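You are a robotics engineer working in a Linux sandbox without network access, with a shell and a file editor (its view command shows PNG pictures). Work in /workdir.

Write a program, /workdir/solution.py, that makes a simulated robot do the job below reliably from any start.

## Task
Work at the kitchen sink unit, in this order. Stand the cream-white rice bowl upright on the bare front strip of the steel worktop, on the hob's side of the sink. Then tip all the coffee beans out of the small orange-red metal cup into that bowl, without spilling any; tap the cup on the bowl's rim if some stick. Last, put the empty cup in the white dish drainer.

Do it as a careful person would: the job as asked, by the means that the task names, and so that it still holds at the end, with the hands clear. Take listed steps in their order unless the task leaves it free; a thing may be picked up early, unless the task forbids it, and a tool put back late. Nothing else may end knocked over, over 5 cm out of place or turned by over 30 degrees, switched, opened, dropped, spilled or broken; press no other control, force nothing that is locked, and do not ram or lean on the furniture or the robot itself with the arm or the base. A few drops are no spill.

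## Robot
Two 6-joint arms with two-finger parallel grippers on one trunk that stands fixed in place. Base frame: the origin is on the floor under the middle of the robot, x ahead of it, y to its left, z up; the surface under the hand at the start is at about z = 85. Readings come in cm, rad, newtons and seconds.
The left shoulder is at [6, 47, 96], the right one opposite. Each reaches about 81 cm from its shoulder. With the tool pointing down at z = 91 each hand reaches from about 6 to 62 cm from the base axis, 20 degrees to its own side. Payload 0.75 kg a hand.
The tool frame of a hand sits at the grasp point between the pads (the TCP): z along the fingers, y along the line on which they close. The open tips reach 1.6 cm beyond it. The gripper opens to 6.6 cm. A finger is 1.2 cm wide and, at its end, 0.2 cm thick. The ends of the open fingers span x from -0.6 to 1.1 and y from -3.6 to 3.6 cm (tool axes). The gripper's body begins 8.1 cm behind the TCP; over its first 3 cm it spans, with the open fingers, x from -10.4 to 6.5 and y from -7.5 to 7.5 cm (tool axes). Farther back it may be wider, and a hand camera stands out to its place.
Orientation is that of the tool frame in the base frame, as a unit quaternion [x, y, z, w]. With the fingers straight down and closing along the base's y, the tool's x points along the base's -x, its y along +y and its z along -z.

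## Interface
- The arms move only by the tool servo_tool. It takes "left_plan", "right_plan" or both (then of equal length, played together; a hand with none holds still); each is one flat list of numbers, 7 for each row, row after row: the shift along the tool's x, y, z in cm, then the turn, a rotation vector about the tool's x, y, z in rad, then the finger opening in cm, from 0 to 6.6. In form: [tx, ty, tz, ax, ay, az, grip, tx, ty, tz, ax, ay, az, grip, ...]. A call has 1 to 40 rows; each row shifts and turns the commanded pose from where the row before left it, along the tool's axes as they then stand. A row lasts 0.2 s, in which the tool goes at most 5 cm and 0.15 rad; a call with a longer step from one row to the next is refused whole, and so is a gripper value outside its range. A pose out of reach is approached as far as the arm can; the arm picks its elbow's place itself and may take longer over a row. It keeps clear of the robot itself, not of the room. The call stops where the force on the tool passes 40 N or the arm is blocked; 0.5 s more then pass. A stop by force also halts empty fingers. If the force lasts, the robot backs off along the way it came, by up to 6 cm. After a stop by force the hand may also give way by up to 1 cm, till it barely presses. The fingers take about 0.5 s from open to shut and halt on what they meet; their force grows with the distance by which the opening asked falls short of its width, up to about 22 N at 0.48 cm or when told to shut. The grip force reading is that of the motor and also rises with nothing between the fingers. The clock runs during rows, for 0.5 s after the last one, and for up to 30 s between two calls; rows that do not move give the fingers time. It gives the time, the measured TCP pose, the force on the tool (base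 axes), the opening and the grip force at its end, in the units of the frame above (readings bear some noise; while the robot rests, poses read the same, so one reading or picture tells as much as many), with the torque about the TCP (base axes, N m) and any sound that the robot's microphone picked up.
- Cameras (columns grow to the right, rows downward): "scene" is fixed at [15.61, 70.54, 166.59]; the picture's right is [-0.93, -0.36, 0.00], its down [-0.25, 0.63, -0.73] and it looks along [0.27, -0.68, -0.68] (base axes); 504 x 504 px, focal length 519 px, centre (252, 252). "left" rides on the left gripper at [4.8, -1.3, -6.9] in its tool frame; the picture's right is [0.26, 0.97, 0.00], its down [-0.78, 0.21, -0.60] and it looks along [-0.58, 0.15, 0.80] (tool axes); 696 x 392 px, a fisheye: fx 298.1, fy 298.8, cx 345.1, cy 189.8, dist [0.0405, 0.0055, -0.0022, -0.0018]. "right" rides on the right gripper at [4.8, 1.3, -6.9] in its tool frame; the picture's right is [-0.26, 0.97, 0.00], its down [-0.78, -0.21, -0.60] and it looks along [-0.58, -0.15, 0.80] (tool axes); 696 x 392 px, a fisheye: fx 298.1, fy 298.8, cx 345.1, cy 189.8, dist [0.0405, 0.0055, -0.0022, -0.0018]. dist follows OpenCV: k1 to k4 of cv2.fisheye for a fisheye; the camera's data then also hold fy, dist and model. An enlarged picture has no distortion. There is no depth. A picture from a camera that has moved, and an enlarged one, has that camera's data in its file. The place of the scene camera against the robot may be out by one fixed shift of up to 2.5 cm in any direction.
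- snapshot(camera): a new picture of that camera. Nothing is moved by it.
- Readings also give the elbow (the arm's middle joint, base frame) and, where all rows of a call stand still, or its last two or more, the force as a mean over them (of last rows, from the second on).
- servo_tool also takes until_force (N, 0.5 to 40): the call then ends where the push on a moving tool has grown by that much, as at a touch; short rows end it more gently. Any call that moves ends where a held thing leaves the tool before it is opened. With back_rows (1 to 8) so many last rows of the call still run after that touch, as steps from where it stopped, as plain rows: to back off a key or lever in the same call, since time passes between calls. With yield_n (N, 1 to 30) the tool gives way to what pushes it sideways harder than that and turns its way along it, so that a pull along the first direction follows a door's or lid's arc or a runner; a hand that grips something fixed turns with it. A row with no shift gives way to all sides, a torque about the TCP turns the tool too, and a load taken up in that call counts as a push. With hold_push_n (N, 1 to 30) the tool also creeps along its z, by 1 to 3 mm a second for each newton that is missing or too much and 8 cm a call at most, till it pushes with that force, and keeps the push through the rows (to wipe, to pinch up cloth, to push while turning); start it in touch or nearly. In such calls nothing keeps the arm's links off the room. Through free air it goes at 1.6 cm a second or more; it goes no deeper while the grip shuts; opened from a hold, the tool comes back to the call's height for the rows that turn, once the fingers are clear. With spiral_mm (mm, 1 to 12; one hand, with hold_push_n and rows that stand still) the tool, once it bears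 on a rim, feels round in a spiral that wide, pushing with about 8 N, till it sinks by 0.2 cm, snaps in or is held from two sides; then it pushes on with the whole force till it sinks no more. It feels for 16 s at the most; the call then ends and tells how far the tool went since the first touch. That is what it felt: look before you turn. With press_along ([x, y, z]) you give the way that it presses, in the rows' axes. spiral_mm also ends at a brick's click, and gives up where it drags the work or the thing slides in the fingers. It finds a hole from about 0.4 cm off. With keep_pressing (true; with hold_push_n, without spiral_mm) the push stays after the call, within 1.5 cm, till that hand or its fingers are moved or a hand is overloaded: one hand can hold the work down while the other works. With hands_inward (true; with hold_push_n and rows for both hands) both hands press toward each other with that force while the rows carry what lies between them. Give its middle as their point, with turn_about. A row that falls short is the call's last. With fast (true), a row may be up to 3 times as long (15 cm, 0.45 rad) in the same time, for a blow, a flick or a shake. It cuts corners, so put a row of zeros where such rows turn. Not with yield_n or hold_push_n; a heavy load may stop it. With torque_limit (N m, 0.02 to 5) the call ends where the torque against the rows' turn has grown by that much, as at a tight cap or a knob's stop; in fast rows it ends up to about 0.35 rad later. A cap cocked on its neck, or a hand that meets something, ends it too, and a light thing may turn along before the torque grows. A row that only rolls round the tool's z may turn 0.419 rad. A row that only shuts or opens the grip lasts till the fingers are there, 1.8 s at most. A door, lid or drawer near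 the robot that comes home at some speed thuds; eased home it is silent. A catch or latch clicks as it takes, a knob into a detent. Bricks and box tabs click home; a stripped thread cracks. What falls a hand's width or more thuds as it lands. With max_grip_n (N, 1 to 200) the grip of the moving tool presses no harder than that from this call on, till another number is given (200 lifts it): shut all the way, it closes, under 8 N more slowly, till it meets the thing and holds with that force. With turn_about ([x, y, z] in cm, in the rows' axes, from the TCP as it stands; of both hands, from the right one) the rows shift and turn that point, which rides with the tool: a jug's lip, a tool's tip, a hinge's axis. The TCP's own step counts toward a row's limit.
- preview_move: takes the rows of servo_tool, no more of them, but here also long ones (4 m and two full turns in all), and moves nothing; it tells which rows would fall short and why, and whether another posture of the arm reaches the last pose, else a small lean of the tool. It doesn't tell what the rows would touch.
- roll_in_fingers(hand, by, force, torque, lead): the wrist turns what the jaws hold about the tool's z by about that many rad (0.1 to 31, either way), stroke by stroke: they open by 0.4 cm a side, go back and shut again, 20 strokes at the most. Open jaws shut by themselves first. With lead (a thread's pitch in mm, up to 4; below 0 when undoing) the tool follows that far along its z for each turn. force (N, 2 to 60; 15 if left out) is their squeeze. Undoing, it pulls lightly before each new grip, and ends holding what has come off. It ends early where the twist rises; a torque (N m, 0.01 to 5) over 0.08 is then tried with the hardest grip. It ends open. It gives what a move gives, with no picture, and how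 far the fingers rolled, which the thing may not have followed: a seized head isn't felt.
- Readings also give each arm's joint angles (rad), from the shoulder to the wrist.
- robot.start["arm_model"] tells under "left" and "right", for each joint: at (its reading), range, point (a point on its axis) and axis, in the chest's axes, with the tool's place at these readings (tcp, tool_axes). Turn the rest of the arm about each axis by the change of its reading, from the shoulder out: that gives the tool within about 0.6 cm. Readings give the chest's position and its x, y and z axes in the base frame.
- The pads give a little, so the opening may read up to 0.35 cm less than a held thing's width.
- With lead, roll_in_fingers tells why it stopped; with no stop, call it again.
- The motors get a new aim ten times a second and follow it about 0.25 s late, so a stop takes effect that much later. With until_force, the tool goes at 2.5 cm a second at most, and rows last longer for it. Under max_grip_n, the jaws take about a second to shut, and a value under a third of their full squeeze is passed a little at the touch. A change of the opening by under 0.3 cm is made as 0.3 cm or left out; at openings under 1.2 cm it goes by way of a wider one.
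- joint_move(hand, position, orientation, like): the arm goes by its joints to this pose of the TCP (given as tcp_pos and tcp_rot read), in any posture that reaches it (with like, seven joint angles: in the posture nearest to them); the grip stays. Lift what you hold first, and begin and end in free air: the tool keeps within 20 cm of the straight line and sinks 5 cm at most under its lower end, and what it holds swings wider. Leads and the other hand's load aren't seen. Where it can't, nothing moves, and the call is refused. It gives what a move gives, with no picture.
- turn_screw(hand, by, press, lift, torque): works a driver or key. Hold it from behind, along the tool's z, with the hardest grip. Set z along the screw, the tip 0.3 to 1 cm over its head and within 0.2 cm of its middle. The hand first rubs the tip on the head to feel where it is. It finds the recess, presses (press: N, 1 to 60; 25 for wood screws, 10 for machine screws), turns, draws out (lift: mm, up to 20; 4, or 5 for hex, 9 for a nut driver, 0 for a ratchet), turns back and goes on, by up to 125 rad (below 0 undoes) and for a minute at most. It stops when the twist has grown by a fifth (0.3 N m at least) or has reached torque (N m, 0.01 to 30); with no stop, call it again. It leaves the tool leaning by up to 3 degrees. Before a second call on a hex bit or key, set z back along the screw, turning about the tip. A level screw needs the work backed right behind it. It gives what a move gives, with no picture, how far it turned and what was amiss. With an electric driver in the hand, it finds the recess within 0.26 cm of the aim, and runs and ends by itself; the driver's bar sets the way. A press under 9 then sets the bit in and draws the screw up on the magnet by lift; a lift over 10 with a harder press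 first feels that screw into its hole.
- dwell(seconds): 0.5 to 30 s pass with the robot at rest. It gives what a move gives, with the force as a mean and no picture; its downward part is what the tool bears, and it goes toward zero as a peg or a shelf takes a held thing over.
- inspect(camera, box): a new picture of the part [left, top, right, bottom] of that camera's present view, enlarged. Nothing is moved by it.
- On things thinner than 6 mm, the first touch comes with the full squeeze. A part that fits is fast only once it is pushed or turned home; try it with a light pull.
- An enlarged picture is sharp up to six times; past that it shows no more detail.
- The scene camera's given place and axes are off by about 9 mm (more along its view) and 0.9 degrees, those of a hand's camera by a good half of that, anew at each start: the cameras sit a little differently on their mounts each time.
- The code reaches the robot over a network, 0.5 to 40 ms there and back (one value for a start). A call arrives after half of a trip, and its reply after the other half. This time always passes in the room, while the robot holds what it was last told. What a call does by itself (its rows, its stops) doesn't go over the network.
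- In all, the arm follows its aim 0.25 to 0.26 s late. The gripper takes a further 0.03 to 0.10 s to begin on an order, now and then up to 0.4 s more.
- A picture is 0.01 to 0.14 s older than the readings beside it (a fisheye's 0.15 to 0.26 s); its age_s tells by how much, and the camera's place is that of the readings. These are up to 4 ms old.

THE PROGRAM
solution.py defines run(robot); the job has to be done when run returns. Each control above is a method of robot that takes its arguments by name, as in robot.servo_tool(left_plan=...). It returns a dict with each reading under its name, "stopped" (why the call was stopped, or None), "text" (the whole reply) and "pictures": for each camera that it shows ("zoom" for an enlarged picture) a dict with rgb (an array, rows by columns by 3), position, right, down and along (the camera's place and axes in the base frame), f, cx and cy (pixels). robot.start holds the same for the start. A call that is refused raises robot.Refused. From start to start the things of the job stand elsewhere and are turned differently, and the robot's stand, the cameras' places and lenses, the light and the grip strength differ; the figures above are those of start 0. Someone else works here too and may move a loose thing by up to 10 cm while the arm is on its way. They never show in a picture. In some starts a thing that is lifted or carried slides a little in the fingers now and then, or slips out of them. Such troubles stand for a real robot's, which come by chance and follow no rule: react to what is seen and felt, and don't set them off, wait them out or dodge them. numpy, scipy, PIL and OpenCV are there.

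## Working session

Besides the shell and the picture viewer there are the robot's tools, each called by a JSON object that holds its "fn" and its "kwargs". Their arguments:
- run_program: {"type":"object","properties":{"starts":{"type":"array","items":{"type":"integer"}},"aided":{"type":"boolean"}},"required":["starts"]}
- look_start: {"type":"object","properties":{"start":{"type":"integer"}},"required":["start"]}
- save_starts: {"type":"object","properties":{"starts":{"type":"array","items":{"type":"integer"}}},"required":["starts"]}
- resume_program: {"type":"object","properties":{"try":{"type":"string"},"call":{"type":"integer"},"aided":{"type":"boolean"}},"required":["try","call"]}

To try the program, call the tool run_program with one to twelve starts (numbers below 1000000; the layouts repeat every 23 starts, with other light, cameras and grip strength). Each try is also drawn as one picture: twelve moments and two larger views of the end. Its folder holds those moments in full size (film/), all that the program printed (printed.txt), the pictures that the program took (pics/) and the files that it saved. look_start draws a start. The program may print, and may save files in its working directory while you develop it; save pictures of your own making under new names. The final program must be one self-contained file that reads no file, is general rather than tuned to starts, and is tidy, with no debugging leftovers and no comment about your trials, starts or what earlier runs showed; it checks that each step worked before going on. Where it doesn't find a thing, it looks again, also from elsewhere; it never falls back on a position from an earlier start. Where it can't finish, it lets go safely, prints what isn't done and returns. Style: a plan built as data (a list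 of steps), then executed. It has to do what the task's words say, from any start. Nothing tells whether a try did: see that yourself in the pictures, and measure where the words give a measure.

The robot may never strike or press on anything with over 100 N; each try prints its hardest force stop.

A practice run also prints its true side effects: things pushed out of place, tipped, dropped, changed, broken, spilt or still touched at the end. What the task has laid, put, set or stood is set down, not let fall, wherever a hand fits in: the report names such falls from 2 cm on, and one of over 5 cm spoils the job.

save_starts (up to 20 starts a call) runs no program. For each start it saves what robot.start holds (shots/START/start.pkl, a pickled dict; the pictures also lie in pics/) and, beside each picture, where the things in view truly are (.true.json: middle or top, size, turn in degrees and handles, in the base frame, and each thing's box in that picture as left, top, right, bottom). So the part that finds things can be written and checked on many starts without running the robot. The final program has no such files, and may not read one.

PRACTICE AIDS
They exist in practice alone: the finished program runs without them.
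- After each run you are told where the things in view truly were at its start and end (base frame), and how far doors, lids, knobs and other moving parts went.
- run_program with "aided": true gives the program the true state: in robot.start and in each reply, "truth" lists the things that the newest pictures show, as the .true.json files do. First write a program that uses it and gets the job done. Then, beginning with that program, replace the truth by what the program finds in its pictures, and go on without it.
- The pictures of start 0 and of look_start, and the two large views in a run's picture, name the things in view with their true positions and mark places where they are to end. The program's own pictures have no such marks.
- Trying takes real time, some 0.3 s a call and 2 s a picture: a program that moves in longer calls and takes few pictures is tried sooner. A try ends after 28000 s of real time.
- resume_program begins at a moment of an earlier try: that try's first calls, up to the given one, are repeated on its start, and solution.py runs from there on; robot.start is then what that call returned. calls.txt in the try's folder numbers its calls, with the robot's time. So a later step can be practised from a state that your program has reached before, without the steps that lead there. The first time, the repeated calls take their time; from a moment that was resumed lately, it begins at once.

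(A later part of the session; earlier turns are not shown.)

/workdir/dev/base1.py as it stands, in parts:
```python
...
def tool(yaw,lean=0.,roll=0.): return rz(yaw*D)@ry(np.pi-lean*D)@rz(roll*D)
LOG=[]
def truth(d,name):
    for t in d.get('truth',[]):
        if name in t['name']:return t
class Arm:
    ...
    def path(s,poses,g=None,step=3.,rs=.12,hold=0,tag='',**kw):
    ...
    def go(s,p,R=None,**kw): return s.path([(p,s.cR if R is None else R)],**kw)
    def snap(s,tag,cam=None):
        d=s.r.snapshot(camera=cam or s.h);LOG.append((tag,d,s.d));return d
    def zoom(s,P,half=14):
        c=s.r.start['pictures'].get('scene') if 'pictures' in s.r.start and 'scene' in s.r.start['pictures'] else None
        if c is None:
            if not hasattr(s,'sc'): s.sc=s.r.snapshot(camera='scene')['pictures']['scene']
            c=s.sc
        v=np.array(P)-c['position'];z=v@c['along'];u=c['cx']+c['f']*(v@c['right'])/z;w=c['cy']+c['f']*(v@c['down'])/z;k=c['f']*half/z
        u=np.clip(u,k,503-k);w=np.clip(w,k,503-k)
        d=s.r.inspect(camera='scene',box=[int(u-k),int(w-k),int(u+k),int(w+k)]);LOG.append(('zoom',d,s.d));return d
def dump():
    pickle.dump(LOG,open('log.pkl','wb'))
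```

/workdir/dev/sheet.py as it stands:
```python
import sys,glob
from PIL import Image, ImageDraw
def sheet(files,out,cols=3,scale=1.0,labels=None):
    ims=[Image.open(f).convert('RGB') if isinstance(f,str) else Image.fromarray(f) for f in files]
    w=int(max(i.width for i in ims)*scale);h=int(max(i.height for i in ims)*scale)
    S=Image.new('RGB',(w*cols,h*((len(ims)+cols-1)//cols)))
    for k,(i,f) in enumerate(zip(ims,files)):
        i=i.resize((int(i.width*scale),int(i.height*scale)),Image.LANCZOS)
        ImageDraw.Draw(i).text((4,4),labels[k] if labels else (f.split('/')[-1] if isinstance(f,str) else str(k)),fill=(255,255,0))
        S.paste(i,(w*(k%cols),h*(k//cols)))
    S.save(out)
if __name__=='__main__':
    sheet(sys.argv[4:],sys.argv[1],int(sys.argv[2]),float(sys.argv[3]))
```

View /workdir/pics/a.png

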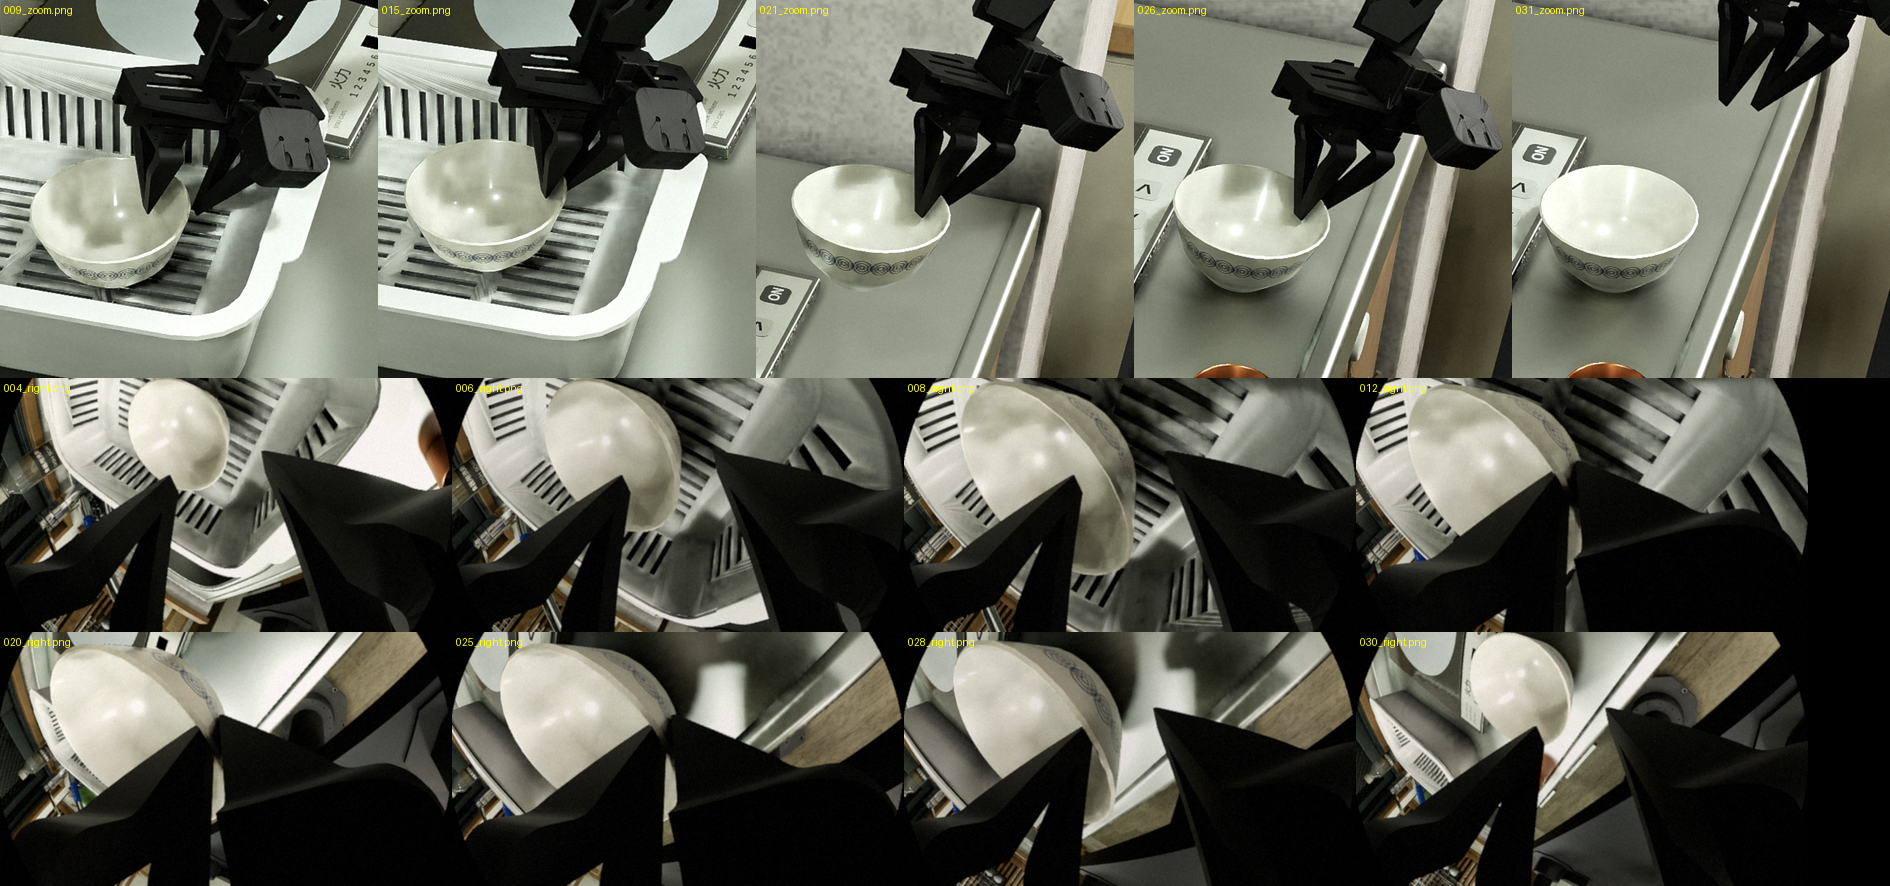

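```bash
cd /workdir; tail -3 runs/005_start0/calls.txt; cat dev/base1.py - > solution.py <<'E'
def run(robot):
    a=Arm(robot,'right');a.g=3
    d=a.go(a.p+[0,3,4],g=6.6)
    b=np.array(truth(d,'bowl')['centre']);cup=np.array(truth(d,'cup')['centre'])
    phi=55;R=tool(5,phi,0);g=np.r_[cup[:2],88.1]
    a.path([([28,-22,104],tool(25,40,-45)),(g-R[:,2]*9+[0,0,2],R)],hold=5,tag='pre');a.snap('pre')
    a.go(g-R[:,2]*4.5,hold=6,tag='pre2');a.snap('pre2')
    a.go(g,step=.7,hold=5,tag='at');a.snap('at');a.zoom(g)
    a.go(g,g=0,hold=4,tag='shut');a.snap('shut')
    a.go(g+[0,0,2],step=.5,hold=4,tag='lift');a.snap('lift');a.zoom(g)
    a.go(g+[0,0,7.5],step=1.,hold=2,tag='lift2')
    c_t=np.array([-np.sin(phi*D),0,-np.cos(phi*D)])
    def pose(roll,eta,yaw=-30):
        R=tool(yaw,eta,roll);c=R@c_t;n=-UP+c[2]*c;n/=max(np.linalg.norm(n),1e-6)
        th=np.degrees(np.arccos(c[2]));w=np.clip(th/55,0,1)
        lip=2.0*c+2.9*n;low=min(lip[2],(-3*c+2.4*n)[2])
        u=np.r_[c[:2],0]/max(np.hypot(*c[:2]),1e-6)
        p=np.r_[b[:2],0]-w*np.r_[lip[:2],0]+u*w*np.interp(th,[60,100],[0.3,-1.]);p[2]=91.3-low+(1-w)*1
        return p,R,th
    S=1
    p,R,th=pose(0,phi);a.go(p,R,step=1.5,rs=.08,hold=3,tag='over');a.snap('over');a.zoom(p)
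    prev=0
    for r1 in (60,80,100,120,150,180):
        P=[pose(S*r,np.interp(r,[60,180],[phi,73])) for r in np.arange(prev+2.5,r1+.1,2.5)];prev=r1
        a.path([x[:2] for x in P],hold=3,tag='roll %d th %d'%(r1,P[-1][2]));a.snap('r%d'%r1);a.zoom(b+[0,0,4],11)
    dump()
E
```

```text
25 31.4 s servo_tool
26 31.4 s snapshot
27 31.4 s inspect
```

{"fn": "resume_program", "kwargs": {"try": "runs/005_start0", "call": 25, "aided": true}}

```text
start 0: the program ran to its end; ended at 75 s after 36 calls; force stops 0; side effects: bean cup tipped; bean cup is still touched; picture: runs/006_start0/film.png
truly, at the start (base frame, cm): rice bowl middle [56.0, 2.9, 89.0], turned 0.0 degrees; steel worktop top [37.0, -28.0, 85.0], turned 0.0 degrees; coffee bean cup middle [33.0, -12.7, 87.5], turned -54.0 degrees; dish drainer middle [59.7, 2.7, 90.1], turned 8.0 degrees; induction hob lower button middle [46.7, -33.2, 86.6], slid to -0.0 (shut 0.0, open 0.2); induction hob higher button middle [46.7, -37.2, 86.6], slid to -0.0 (shut 0.0, open 0.2); kitchen tap spout middle [63.8, 34.3, 97.7], turned to 0.0 degrees (shut -35.0, open 35.0); induction hob power button middle [46.7, -42.2, 86.6], slid to -0.0 (shut 0.0, open 0.2)
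truly, at the end (base frame, cm): rice bowl middle [37.6, -31.4, 88.0], turned 4.0 degrees; steel worktop top [37.0, -28.0, 85.0], turned 0.0 degrees; coffee bean cup middle [43.7, -29.8, 100.5], turned -151.0 degrees; dish drainer middle [59.7, 2.7, 90.1], turned 8.0 degrees; induction hob lower button middle [46.7, -33.2, 86.6], slid to -0.0 (shut 0.0, open 0.2); induction hob higher button middle [46.7, -37.2, 86.6], slid to -0.0 (shut 0.0, open 0.2); induction hob power button middle [46.7, -42.2, 86.6], slid to -0.0 (shut 0.0, open 0.2); drip tub middle [59.7, 2.7, 89.6], turned 8.0 degrees; palm scrubbing brush middle [27.4, -41.1, 63.5], turned -90.0 degrees
truly, parts that move: induction hob lower button slides from 0 (shut) to 2 (open) mm: -0 at the start, -0 to -0 on the way, -0 at the end; induction hob higher button slides from 0 (shut) to 2 (open) mm: -0 at the start, -0 to -0 on the way, -0 at the end; kitchen tap spout turns from -35 (shut) to 35 (open) degrees: 0 at the start, 0 to 0 on the way, 0 at the end; induction hob power button slides from 0 (shut) to 2 (open) mm: -0 at the start, -0 to -0 on the way, -0 at the end; kitchen tap lever turns from 0 (shut) to 25 (open) degrees: -0 at the start, -0 to -0 on the way, -0 at the end
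 t 32.4 p [ 30.26 -35.12 102.94] err [-0.1  -0.14 -0.07] rot 0.4 F [2.1, 0.1, -7.5] gap 6.59 0.0 q [  12.   63. -120.]   | B [37.6, -31.4, 88.0] 0 C [33.0, -12.7, 87.5] 0
pre t 37.9 p [ 26.04 -13.81  95.66] err [ 0.38 -0.47  0.4 ] rot 1.2 F [-0.4, -11.1, 1.2] gap 6.59 0.0 q [-67.  62. 118.]   | B [37.6, -31.4, 88.0] 0 C [33.0, -12.7, 87.5] 0
pre2 t 40.1 p [ 29.84 -13.22  91.41] err [ 0.51 -0.2   0.73] rot 1.3 F [-0.9, 0.8, 5.3] gap 6.59 0.1 q [-75.  55. 125.]   | B [37.6, -31.4, 88.0] 0 C [33.0, -12.7, 87.5] 0
at t 43.1 p [ 33.31 -13.14  88.86] err [ 0.31 -0.44  0.76] rot 1.2 F [-5.2, -9.2, 4.8] gap 6.59 0.1 q [-81.  51. 128.]   | B [37.6, -31.4, 88.0] 0 C [33.0, -12.7, 87.5] 0
shut t 44.9 p [ 33.41 -13.    88.89] err [ 0.41 -0.3   0.79] rot 1.2 F [-1.6, -5.3, 4.0] gap 5.45 22.3 q [-81.  51. 128.]   | B [37.6, -31.4, 88.0] 0 C [33.0, -12.3, 87.6] 1
lift t 47.1 p [ 33.32 -13.17  89.49] err [ 0.32 -0.47 -0.61] rot 2.1 F [1.3, 2.0, -10.1] gap 5.45 21.6 q [-78.  51. 124.]   | B [37.6, -31.4, 88.0] 0 C [33.0, -12.5, 88.2] 2
lift2 t 49.3 p [ 33.24 -13.06  94.86] err [ 0.24 -0.36 -0.74] rot 2.2 F [1.8, 0.7, -9.7] gap 5.43 22.0 q [-71.  54. 112.]   | B [37.6, -31.4, 88.0] 0 C [33.0, -12.5, 93.6] 2
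over t 53.2 p [ 37.85 -31.47  95.52] err [ 0.25 -0.07  0.22] rot 1.1 F [6.4, 9.7, -5.0] gap 5.43 22.6 q [-65.  65. 121.]   | B [37.6, -31.4, 88.0] 0 C [37.9, -30.9, 94.3] 1
roll 60 th 48 t 59.2 p [ 39.74 -29.88  96.27] err [ 0.09 -0.3   1.06] rot 3.4 F [-6.6, -7.9, -0.4] gap 5.43 21.9 q [-65.  65. 175.]   | B [37.6, -31.4, 88.0] 0 C [40.6, -28.5, 95.5] 47
roll 80 th 64 t 62.0 p [ 40.16 -29.95  96.59] err [ 0.13 -0.13  1.84] rot 20.8 F [-3.2, -4.2, -3.6] gap 5.43 22.4 q [-63.  65. 175.]   | B [37.6, -31.4, 88.0] 0 C [41.1, -28.5, 95.9] 48
roll 100 th 81 t 64.8 p [ 40.67 -30.16  96.88] err [0.52 0.06 2.75] rot 38.6 F [0.4, 2.3, -6.9] gap 5.43 21.5 q [-61.  65. 175.]   | B [37.6, -31.4, 88.0] 0 C [41.6, -28.8, 96.2] 50
roll 120 th 96 t 67.6 p [ 41.09 -30.24  97.69] err [1.04 0.48 3.28] rot 55.6 F [1.3, 3.6, -8.1] gap 5.43 21.8 q [-59.  65. 175.]   | B [37.6, -31.4, 88.0] 0 C [42.1, -28.9, 97.1] 52
roll 150 th 116 t 71.2 p [ 41.73 -30.62  99.18] err [2.65 0.85 4.39] rot 80.2 F [0.2, 2.5, -7.2] gap 5.43 21.6 q [-55.  64. 175.]   | B [37.6, -31.4, 88.0] 0 C [42.8, -29.2, 98.7] 56
roll 180 th 128 t 74.8 p [ 42.61 -31.13 100.84] err [4.33 0.67 6.02] rot 102.4 F [1.3, 4.0, -7.0] gap 5.43 22.6 q [-50.  63. 175.]   | B [37.6, -31.4, 88.0] 0 C [43.7, -29.8, 100.5] 62
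```

```bash
cd /workdir; grep -n "" runs/006_start0/calls.txt | sed -n '40,46p'; sed -i 's/    S=1/    S=-1/' solution.py
```

```text
40:40 49.3 s servo_tool
41:41 53.2 s servo_tool
42:42 53.2 s snapshot
43:43 53.3 s inspect
44:44 59.2 s servo_tool
45:45 59.2 s snapshot
46:46 59.3 s inspect
```

{"fn": "resume_program", "kwargs": {"try": "runs/005_start0", "call": 25, "aided": true}}

```text
start 0: the program ran to its end; ended at 75 s after 36 calls; force stops 0; side effects: bean cup tipped; bean cup is still touched; picture: runs/007_start0/film.png
truly, at the start (base frame, cm): rice bowl middle [56.0, 2.9, 89.0], turned 0.0 degrees; steel worktop top [37.0, -28.0, 85.0], turned 0.0 degrees; coffee bean cup middle [33.0, -12.7, 87.5], turned -54.0 degrees; dish drainer middle [59.7, 2.7, 90.1], turned 8.0 degrees; induction hob lower button middle [46.7, -33.2, 86.6], slid to -0.0 (shut 0.0, open 0.2); induction hob higher button middle [46.7, -37.2, 86.6], slid to -0.0 (shut 0.0, open 0.2); kitchen tap spout middle [63.8, 34.3, 97.7], turned to 0.0 degrees (shut -35.0, open 35.0); induction hob power button middle [46.7, -42.2, 86.6], slid to -0.0 (shut 0.0, open 0.2)
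truly, at the end (base frame, cm): rice bowl middle [37.6, -31.4, 88.0], turned 4.0 degrees; steel worktop top [37.0, -28.0, 85.0], turned 0.0 degrees; coffee bean cup middle [39.5, -31.8, 97.0], turned 46.0 degrees; dish drainer middle [59.7, 2.7, 90.1], turned 8.0 degrees; induction hob lower button middle [46.7, -33.2, 86.6], slid to -0.0 (shut 0.0, open 0.2); induction hob higher button middle [46.7, -37.2, 86.6], slid to -0.0 (shut 0.0, open 0.2); induction hob power button middle [46.7, -42.2, 86.6], slid to -0.0 (shut 0.0, open 0.2); palm scrubbing brush middle [27.4, -41.1, 63.5], turned -90.0 degrees; drip tub middle [59.7, 2.7, 89.6], turned 8.0 degrees
truly, parts that move: induction hob lower button slides from 0 (shut) to 2 (open) mm: -0 at the start, -0 to -0 on the way, -0 at the end; induction hob higher button slides from 0 (shut) to 2 (open) mm: -0 at the start, -0 to -0 on the way, -0 at the end; kitchen tap spout turns from -35 (shut) to 35 (open) degrees: 0 at the start, 0 to 0 on the way, 0 at the end; induction hob power button slides from 0 (shut) to 2 (open) mm: -0 at the start, -0 to -0 on the way, -0 at the end
 t 32.4 p [ 30.26 -35.12 102.94] err [-0.1  -0.14 -0.07] rot 0.4 F [2.1, 0.1, -7.5] gap 6.59 0.0 q [  12.   63. -120.]   | B [37.6, -31.4, 88.0] 0 C [33.0, -12.7, 87.5] 0
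pre t 37.9 p [ 26.04 -13.81  95.66] err [ 0.38 -0.47  0.4 ] rot 1.2 F [-0.4, -11.1, 1.2] gap 6.59 0.0 q [-67.  62. 118.]   | B [37.6, -31.4, 88.0] 0 C [33.0, -12.7, 87.5] 0
pre2 t 40.1 p [ 29.84 -13.22  91.41] err [ 0.51 -0.2   0.73] rot 1.3 F [-0.9, 0.8, 5.3] gap 6.59 0.1 q [-75.  55. 125.]   | B [37.6, -31.4, 88.0] 0 C [33.0, -12.7, 87.5] 0
at t 43.1 p [ 33.31 -13.14  88.86] err [ 0.31 -0.44  0.76] rot 1.2 F [-5.2, -9.2, 4.8] gap 6.59 0.1 q [-81.  51. 128.]   | B [37.6, -31.4, 88.0] 0 C [33.0, -12.7, 87.5] 0
shut t 44.9 p [ 33.41 -13.    88.89] err [ 0.41 -0.3   0.79] rot 1.2 F [-1.6, -5.3, 4.0] gap 5.45 22.3 q [-81.  51. 128.]   | B [37.6, -31.4, 88.0] 0 C [33.0, -12.3, 87.6] 1
lift t 47.1 p [ 33.32 -13.17  89.49] err [ 0.32 -0.47 -0.61] rot 2.1 F [1.3, 2.0, -10.1] gap 5.45 21.6 q [-78.  51. 124.]   | B [37.6, -31.4, 88.0] 0 C [33.0, -12.5, 88.2] 2
lift2 t 49.3 p [ 33.24 -13.05  94.84] err [ 0.24 -0.35 -0.76] rot 2.1 F [2.0, 0.4, -9.7] gap 5.43 22.0 q [-70.  54. 112.]   | B [37.6, -31.4, 88.0] 0 C [33.0, -12.5, 93.6] 2
over t 53.0 p [ 37.84 -31.42  95.51] err [ 0.24 -0.02  0.21] rot 1.3 F [6.4, 8.8, -5.2] gap 5.43 22.6 q [-65.  65. 121.]   | B [37.6, -31.4, 88.0] 0 C [37.9, -30.8, 94.3] 1
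roll 60 th 48 t 59.0 p [ 37.24 -34.06  95.53] err [0.2  0.03 0.32] rot 1.0 F [6.3, 9.9, -4.7] gap 5.33 19.9 q [-67.  63.  62.]   | B [37.6, -31.4, 88.0] 0 C [37.0, -34.6, 95.0] 51
roll 80 th 64 t 61.8 p [ 37.67 -34.41  95.69] err [ 0.22 -0.11  0.94] rot 1.3 F [1.3, -2.5, 3.7] gap 5.33 20.2 q [-70.  64.  46.]   | B [37.6, -31.4, 88.0] 0 C [37.6, -35.1, 95.5] 66
roll 100 th 81 t 64.6 p [ 38.13 -34.32  95.18] err [ 0.27 -0.12  1.05] rot 1.4 F [1.4, 0.8, 4.1] gap 5.33 19.8 q [-74.  65.  31.]   | B [37.6, -31.4, 88.0] 0 C [38.3, -35.1, 95.4] 83
roll 120 th 96 t 67.4 p [ 38.37 -34.14  95.34] err [ 0.14 -0.28  0.93] rot 0.8 F [-0.9, -3.7, 2.1] gap 5.33 19.7 q [-77.  67.  13.]   | B [37.6, -31.4, 88.0] 0 C [38.7, -34.8, 96.0] 99
roll 150 th 116 t 71.0 p [ 38.48 -33.    95.65] err [ 0.08 -0.35  0.86] rot 1.0 F [-2.9, -5.9, 3.1] gap 5.33 19.4 q [-80.  72. -13.]   | B [37.6, -31.4, 88.0] 0 C [39.2, -33.2, 96.8] 119
roll 180 th 128 t 74.6 p [ 38.48 -32.21  95.69] err [ 0.2  -0.41  0.87] rot 0.8 F [-4.0, -7.6, 2.4] gap 5.33 20.4 q [-82.  76. -40.]   | B [37.6, -31.4, 88.0] 0 C [39.4, -31.8, 97.0] 130
```

```bash
cd /workdir; cat > dev/two.py <<'E'
import sys,glob
sys.path.insert(0,'dev')
from sheet import sheet
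from PIL import Image
def pick(f,sel):
    return [f[int(i)] for i in sel.split(',')] if sel!='all' else f
run=sys.argv[1]
z=pick(sorted(glob.glob(run+'/pics/*zoom.png')),sys.argv[2]);r=pick(sorted(glob.glob(run+'/pics/*right.png')),sys.argv[3])
sheet(z,'pics/a.png',5,.72);sheet(r,'pics/b.png',4,.65)
a=Image.open('pics/a.png');b=Image.open('pics/b.png');c=Image.new('RGB',(max(a.width,b.width),a.height+b.height));c.paste(a,(0,0));c.paste(b,(0,a.height));c.save('pics/a.png')
E
ls runs/007_start0/pics/*.png | xargs -n1 basename | tr '\n' ' '; python3 dev/two.py runs/007_start0 -9,-8,-7,-6,-5,-4,-3,-2,-1 -12,-11,-10,-8,-7,-5,-3,-1
```

```text
035_right.png 037_right.png 040_right.png 041_scene.png 042_zoom.png 044_right.png 046_right.png 047_zoom.png 051_right.png 052_zoom.png 055_right.png 056_zoom.png 058_right.png 059_zoom.png 062_right.png 063_zoom.png 065_right.png 066_zoom.png 069_right.png 070_zoom.png 072_right.png 073_zoom.png 
```

View /workdir/pics/a.png

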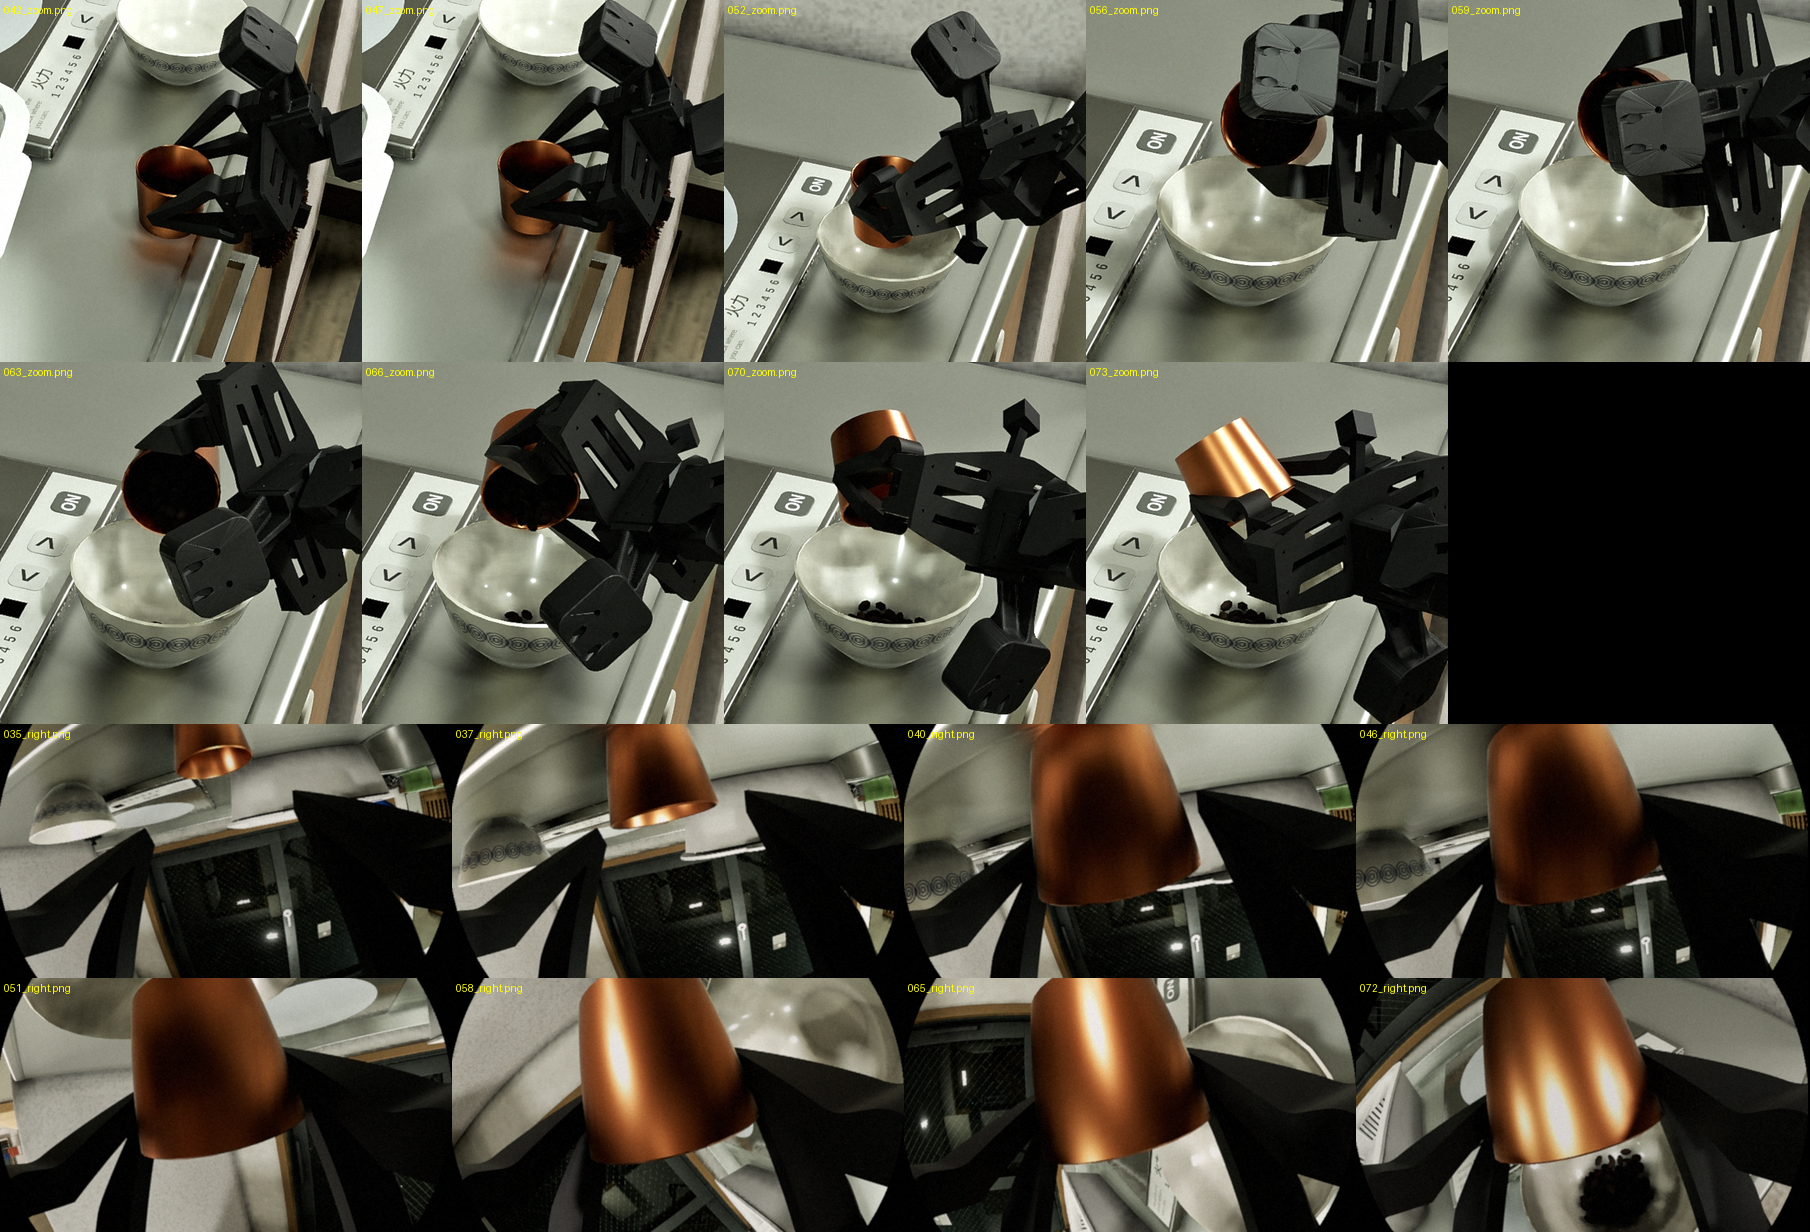

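```bash
cd /workdir; tail -2 runs/007_start0/calls.txt; cat dev/base1.py - > solution.py <<'E'
def run(robot):
    a=Arm(robot,'right');l=Arm(robot,'left');l.g=6.6
    a.go(a.p+[0,0,3])
    a.path([(a.cp,tool(-30,np.interp(r,[60,180],[55,73]),-r)) for r in (150,120,90,60,30,0)],tag='upright')
    a.go([35,-5,98],tool(10,55,0),hold=3,tag='show');a.zoom(a.p,6)
    l.path([([30,25,118],tool(-30,0,0)),([39,8,114],tool(-90,0,0))],hold=3,tag='l');l.snap('in')
    l.go([40,3,110],tool(-100,0,0),hold=3);l.snap('in')
    l.go([40,0,108],tool(-100,0,0),hold=3);l.snap('in')
    a.snap('s','scene')
    dump()
E
```

```text
60 74.6 s snapshot
61 74.7 s inspect
```

{"fn": "resume_program", "kwargs": {"try": "runs/007_start0", "call": 59, "aided": true}}

```text
start 0: the program ran to its end; ended at 92 s after 12 calls; force stops 0; side effects: bean cup is still touched; picture: runs/008_start0/film.png
truly, at the start (base frame, cm): rice bowl middle [56.0, 2.9, 89.0], turned 0.0 degrees; steel worktop top [37.0, -28.0, 85.0], turned 0.0 degrees; coffee bean cup middle [33.0, -12.7, 87.5], turned -54.0 degrees; dish drainer middle [59.7, 2.7, 90.1], turned 8.0 degrees; induction hob lower button middle [46.7, -33.2, 86.6], slid to -0.0 (shut 0.0, open 0.2); induction hob higher button middle [46.7, -37.2, 86.6], slid to -0.0 (shut 0.0, open 0.2); kitchen tap spout middle [63.8, 34.3, 97.7], turned to 0.0 degrees (shut -35.0, open 35.0); induction hob power button middle [46.7, -42.2, 86.6], slid to -0.0 (shut 0.0, open 0.2)
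truly, at the end (base frame, cm): rice bowl middle [37.6, -31.4, 88.0], turned 4.0 degrees; steel worktop top [37.0, -28.0, 85.0], turned 0.0 degrees; coffee bean cup middle [34.2, -4.7, 97.4], turned -57.0 degrees; dish drainer middle [59.7, 2.7, 90.1], turned 8.0 degrees; drip tub middle [59.7, 2.7, 89.6], turned 8.0 degrees; induction hob lower button middle [46.7, -33.2, 86.6], slid to -0.0 (shut 0.0, open 0.2); induction hob higher button middle [46.7, -37.2, 86.6], slid to -0.0 (shut 0.0, open 0.2); kitchen tap spout middle [63.8, 34.3, 97.7], turned to 0.0 degrees (shut -35.0, open 35.0); induction hob power button middle [46.7, -42.2, 86.6], slid to -0.0 (shut 0.0, open 0.2); dish soap cap middle [80.6, 21.2, 106.6], turned -45.0 degrees
truly, parts that move: induction hob lower button slides from 0 (shut) to 2 (open) mm: -0 at the start, -0 to -0 on the way, -0 at the end; induction hob higher button slides from 0 (shut) to 2 (open) mm: -0 at the start, -0 to -0 on the way, -0 at the end; kitchen tap spout turns from -35 (shut) to 35 (open) degrees: 0 at the start, 0 to 0 on the way, 0 at the end; induction hob power button slides from 0 (shut) to 2 (open) mm: -0 at the start, -0 to -0 on the way, -0 at the end
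 t 75.3 p [ 38.46 -32.08  97.78] err [ 0.    0.08 -0.94] rot 1.7 F [1.5, -1.5, -9.0] gap 5.42 22.2 q [-80.  77. -46.]   | B [37.6, -31.4, 88.0] 0 C [39.6, -31.8, 99.1] 131
upright t 81.9 p [ 38.38 -31.95  98.  ] err [-0.08  0.21 -0.72] rot 1.7 F [0.0, -2.2, -7.5] gap 5.14 20.7 q [-63.  66. 114.]   | B [37.6, -31.4, 88.0] 0 C [38.2, -31.2, 97.5] 2
show t 85.0 p [34.84 -5.3  97.9 ] err [-0.16 -0.3  -0.1 ] rot 0.5 F [-3.0, -12.7, 0.9] gap 5.14 20.8 q [-65.  53. 100.]   | B [37.6, -31.4, 88.0] 0 C [34.2, -4.8, 97.4] 2
l t 89.4 p [ 36.78  12.74 114.99] err [-2.22  4.74  0.99] rot 16.8 F [-10.6, 12.8, -10.4] gap 6.6 0.1 q [ -0. 126. -25.]  ['left hand out of reach, approached as far as the arm can: row 19 (row 19: joint 5 at its end (1 is at the shoulder); short by 1.2 cm and 0.052 rad)'] | B [37.6, -31.4, 88.0] 0 C [34.2, -4.7, 97.4] 2
 t 90.9 p [ 37.77  10.86 111.65] err [-2.23  7.86  1.65] rot 23.6 F [5.2, -5.5, -1.1] gap 6.6 0.0 q [ -1. 125. -28.]  ['left hand out of reach, approached as far as the arm can: row 2 (row 2: joint 5 at its end (1 is at the shoulder); short by 2.1 cm and 0.052 rad)'] | B [37.6, -31.4, 88.0] 0 C [34.2, -4.7, 97.4] 2
 t 91.6 p [ 37.67  10.72 112.49] err [-2.33 10.72  4.49] rot 23.3 F [-6.5, 9.6, -4.2] gap 6.6 0.0 q [ -1. 125. -28.]  ['left hand out of reach, approached as far as the arm can: row 1 (row 1: joint 5 at its end (1 is at the shoulder); short by 1.0 cm and 0.0 rad)'] | B [37.6, -31.4, 88.0] 0 C [34.2, -4.7, 97.4] 2
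```

```bash
cd /workdir; python3 dev/sheet.py pics/a.png 3 0.9 $(ls runs/008_start0/pics/*.png | tail -5)
```

```text
(no output)
```

View /workdir/pics/a.png

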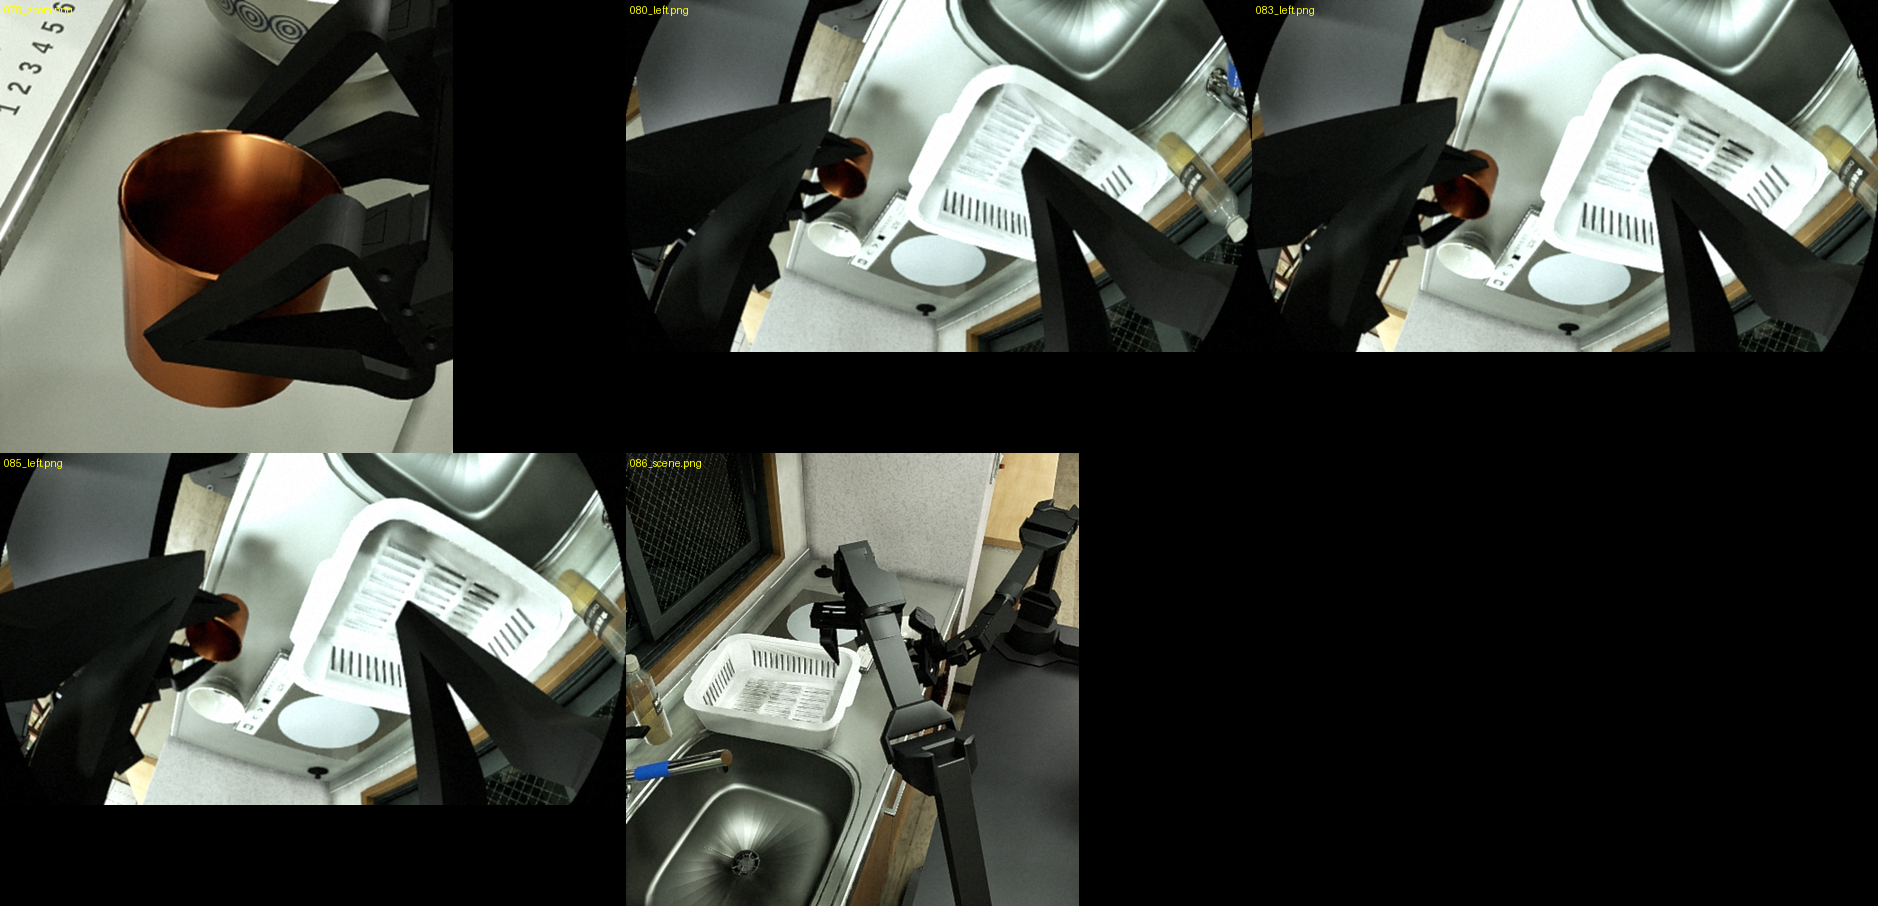

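```bash
cd /workdir; grep -n "" runs/008_start0/calls.txt | sed -n '60,64p'; cat dev/base1.py - > solution.py <<'E'
def run(robot):
    a=Arm(robot,'right')
    sc=np.array([15.61,70.54,166.59]);p=np.array([35,-12,100.]);v=(sc-p)/np.linalg.norm(sc-p)
    R0=tool(0,55,0);c=R0@[-np.sin(63*D),0,-np.cos(63*D)];ax=np.cross(c,v)
    R=Ro.from_rotvec(ax/np.linalg.norm(ax)*np.arccos(c@v)).as_matrix()@R0
    a.go(p,R,hold=2);a.zoom(p,6)
    a.go([36,-12,91],tool(10,55,0),step=1.5)
    a.go([36,-12,86],step=.25,until_force=5,tag='touch')
    d=a.go(a.cp,g=6.6,hold=3)
    a.go(a.cp-a.cR[:,2]*8,step=1.5);cup=np.array(truth(d,'cup')['centre'])
    for z in (98,94):
        R=tool(10,-20,0);cam=np.r_[cup[:2],z+7]
        a.path([(a.cp+[0,0,5],a.cR),(cam-R@[4.8,1.3,-6.9],R)],hold=4);d=a.snap('in')
        c=d['pictures']['right']
        LOG.append(('z',robot.inspect(camera='right',box=[280,20,440,180]),a.d))
    dump()
E
```

```text
60:60 75.3 s servo_tool
61:61 81.9 s servo_tool
62:62 85.0 s servo_tool
63:63 85.0 s snapshot
64:64 85.0 s inspect
```

{"fn": "resume_program", "kwargs": {"try": "runs/008_start0", "call": 62, "aided": true}}

```text
start 0: the program ran to its end; ended at 101 s after 13 calls; force stops 0; side effects: none; picture: runs/009_start0/film.png
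truly, at the start (base frame, cm): rice bowl middle [56.0, 2.9, 89.0], turned 0.0 degrees; steel worktop top [37.0, -28.0, 85.0], turned 0.0 degrees; coffee bean cup middle [33.0, -12.7, 87.5], turned -54.0 degrees; dish drainer middle [59.7, 2.7, 90.1], turned 8.0 degrees; induction hob lower button middle [46.7, -33.2, 86.6], slid to -0.0 (shut 0.0, open 0.2); induction hob higher button middle [46.7, -37.2, 86.6], slid to -0.0 (shut 0.0, open 0.2); kitchen tap spout middle [63.8, 34.3, 97.7], turned to 0.0 degrees (shut -35.0, open 35.0); induction hob power button middle [46.7, -42.2, 86.6], slid to -0.0 (shut 0.0, open 0.2)
truly, at the end (base frame, cm): rice bowl middle [37.6, -31.4, 88.0], turned 4.0 degrees; steel worktop top [37.0, -28.0, 85.0], turned 0.0 degrees; coffee bean cup middle [35.5, -11.0, 87.5], turned -49.0 degrees; dish drainer middle [59.7, 2.7, 90.1], turned 8.0 degrees; drip tub middle [59.7, 2.7, 89.6], turned 8.0 degrees; induction hob power button middle [46.7, -42.2, 86.6], slid to -0.0 (shut 0.0, open 0.2); palm scrubbing brush middle [27.4, -41.1, 63.5], turned -90.0 degrees
truly, parts that move: induction hob lower button slides from 0 (shut) to 2 (open) mm: -0 at the start, -0 to -0 on the way, -0 at the end; induction hob higher button slides from 0 (shut) to 2 (open) mm: -0 at the start, -0 to -0 on the way, -0 at the end; kitchen tap spout turns from -35 (shut) to 35 (open) degrees: 0 at the start, 0 to 0 on the way, 0 at the end; induction hob power button slides from 0 (shut) to 2 (open) mm: -0 at the start, -0 to -0 on the way, -0 at the end
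 t 87.5 p [ 35.24 -11.55 100.18] err [0.24 0.45 0.18] rot 0.7 F [1.6, 1.0, 4.8] gap 5.42 22.0 q [-82.  83.  74.]   | B [37.6, -31.4, 88.0] 0 C [35.5, -11.9, 99.7] 53
 t 89.7 p [ 36.18 -11.65  89.82] err [ 0.18  0.35 -1.18] rot 1.9 F [3.7, 13.3, -6.3] gap 5.42 22.3 q [-81.  44. 119.]   | B [37.6, -31.4, 88.0] 0 C [35.8, -11.0, 88.5] 3
touch t 91.6 p [ 36.2  -11.57  89.76] err [0.2  0.43 3.76] rot 0.4 F [-0.1, 0.4, -1.3] gap 5.42 21.9 q [-84.  43. 122.] stopped in row 7 (right hand): the force on the tool changed by as much as was asked; the commanded pose now lies on the row's line, as far along as the tool got ["stopped in row 7 (right hand): the force on the tool changed by as much as was asked; the commanded pose now lies on the row's line, as far along as the tool got"] | B [37.6, -31.4, 88.0] 0 C [35.8, -10.9, 88.4] 1
 t 93.1 p [ 36.2  -11.58  89.76] err [ 0.   -0.01  0.  ] rot 0.1 F [0.0, 0.5, -1.7] gap 6.6 0.1 q [-84.  43. 122.]   | B [37.6, -31.4, 88.0] 0 C [35.5, -11.0, 87.5] 0
 t 94.8 p [ 29.97 -12.59  94.05] err [ 0.21  0.14 -0.31] rot 0.7 F [3.0, 11.4, -5.1] gap 6.6 0.0 q [-73.  52. 116.]   | B [37.6, -31.4, 88.0] 0 C [35.5, -11.0, 87.5] 0
 t 98.8 p [ 37.75 -11.82  97.26] err [-0.09  0.09  0.39] rot 0.2 F [-15.9, -14.9, -5.3] gap 6.6 0.1 q [ 11. 106.  35.]   | B [37.6, -31.4, 88.0] 0 C [35.5, -11.0, 87.5] 0
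 t 101.2 p [ 37.98 -12.01  93.41] err [ 0.14 -0.1   0.54] rot 0.3 F [3.9, 3.2, 4.7] gap 6.6 0.0 q [ 11. 100.  33.]   | B [37.6, -31.4, 88.0] 0 C [35.5, -11.0, 87.5] 0
```

```bash
cd /workdir; python3 dev/sheet.py pics/a.png 3 0.9 $(ls runs/009_start0/pics/*.png | tail -5); cat $(ls runs/009_start0/pics/*.json | tail -1)
```

```text
{"position": [35.7, -11.17, 101.51], "right": [0.0635, 0.9944, -0.0846], "down": [0.9546, -0.0358, 0.2959], "along": [0.2911, -0.0996, -0.9515], "f": 1127.2, "cx": 280.9, "cy": 732.6, "age_s": 0.19}
```

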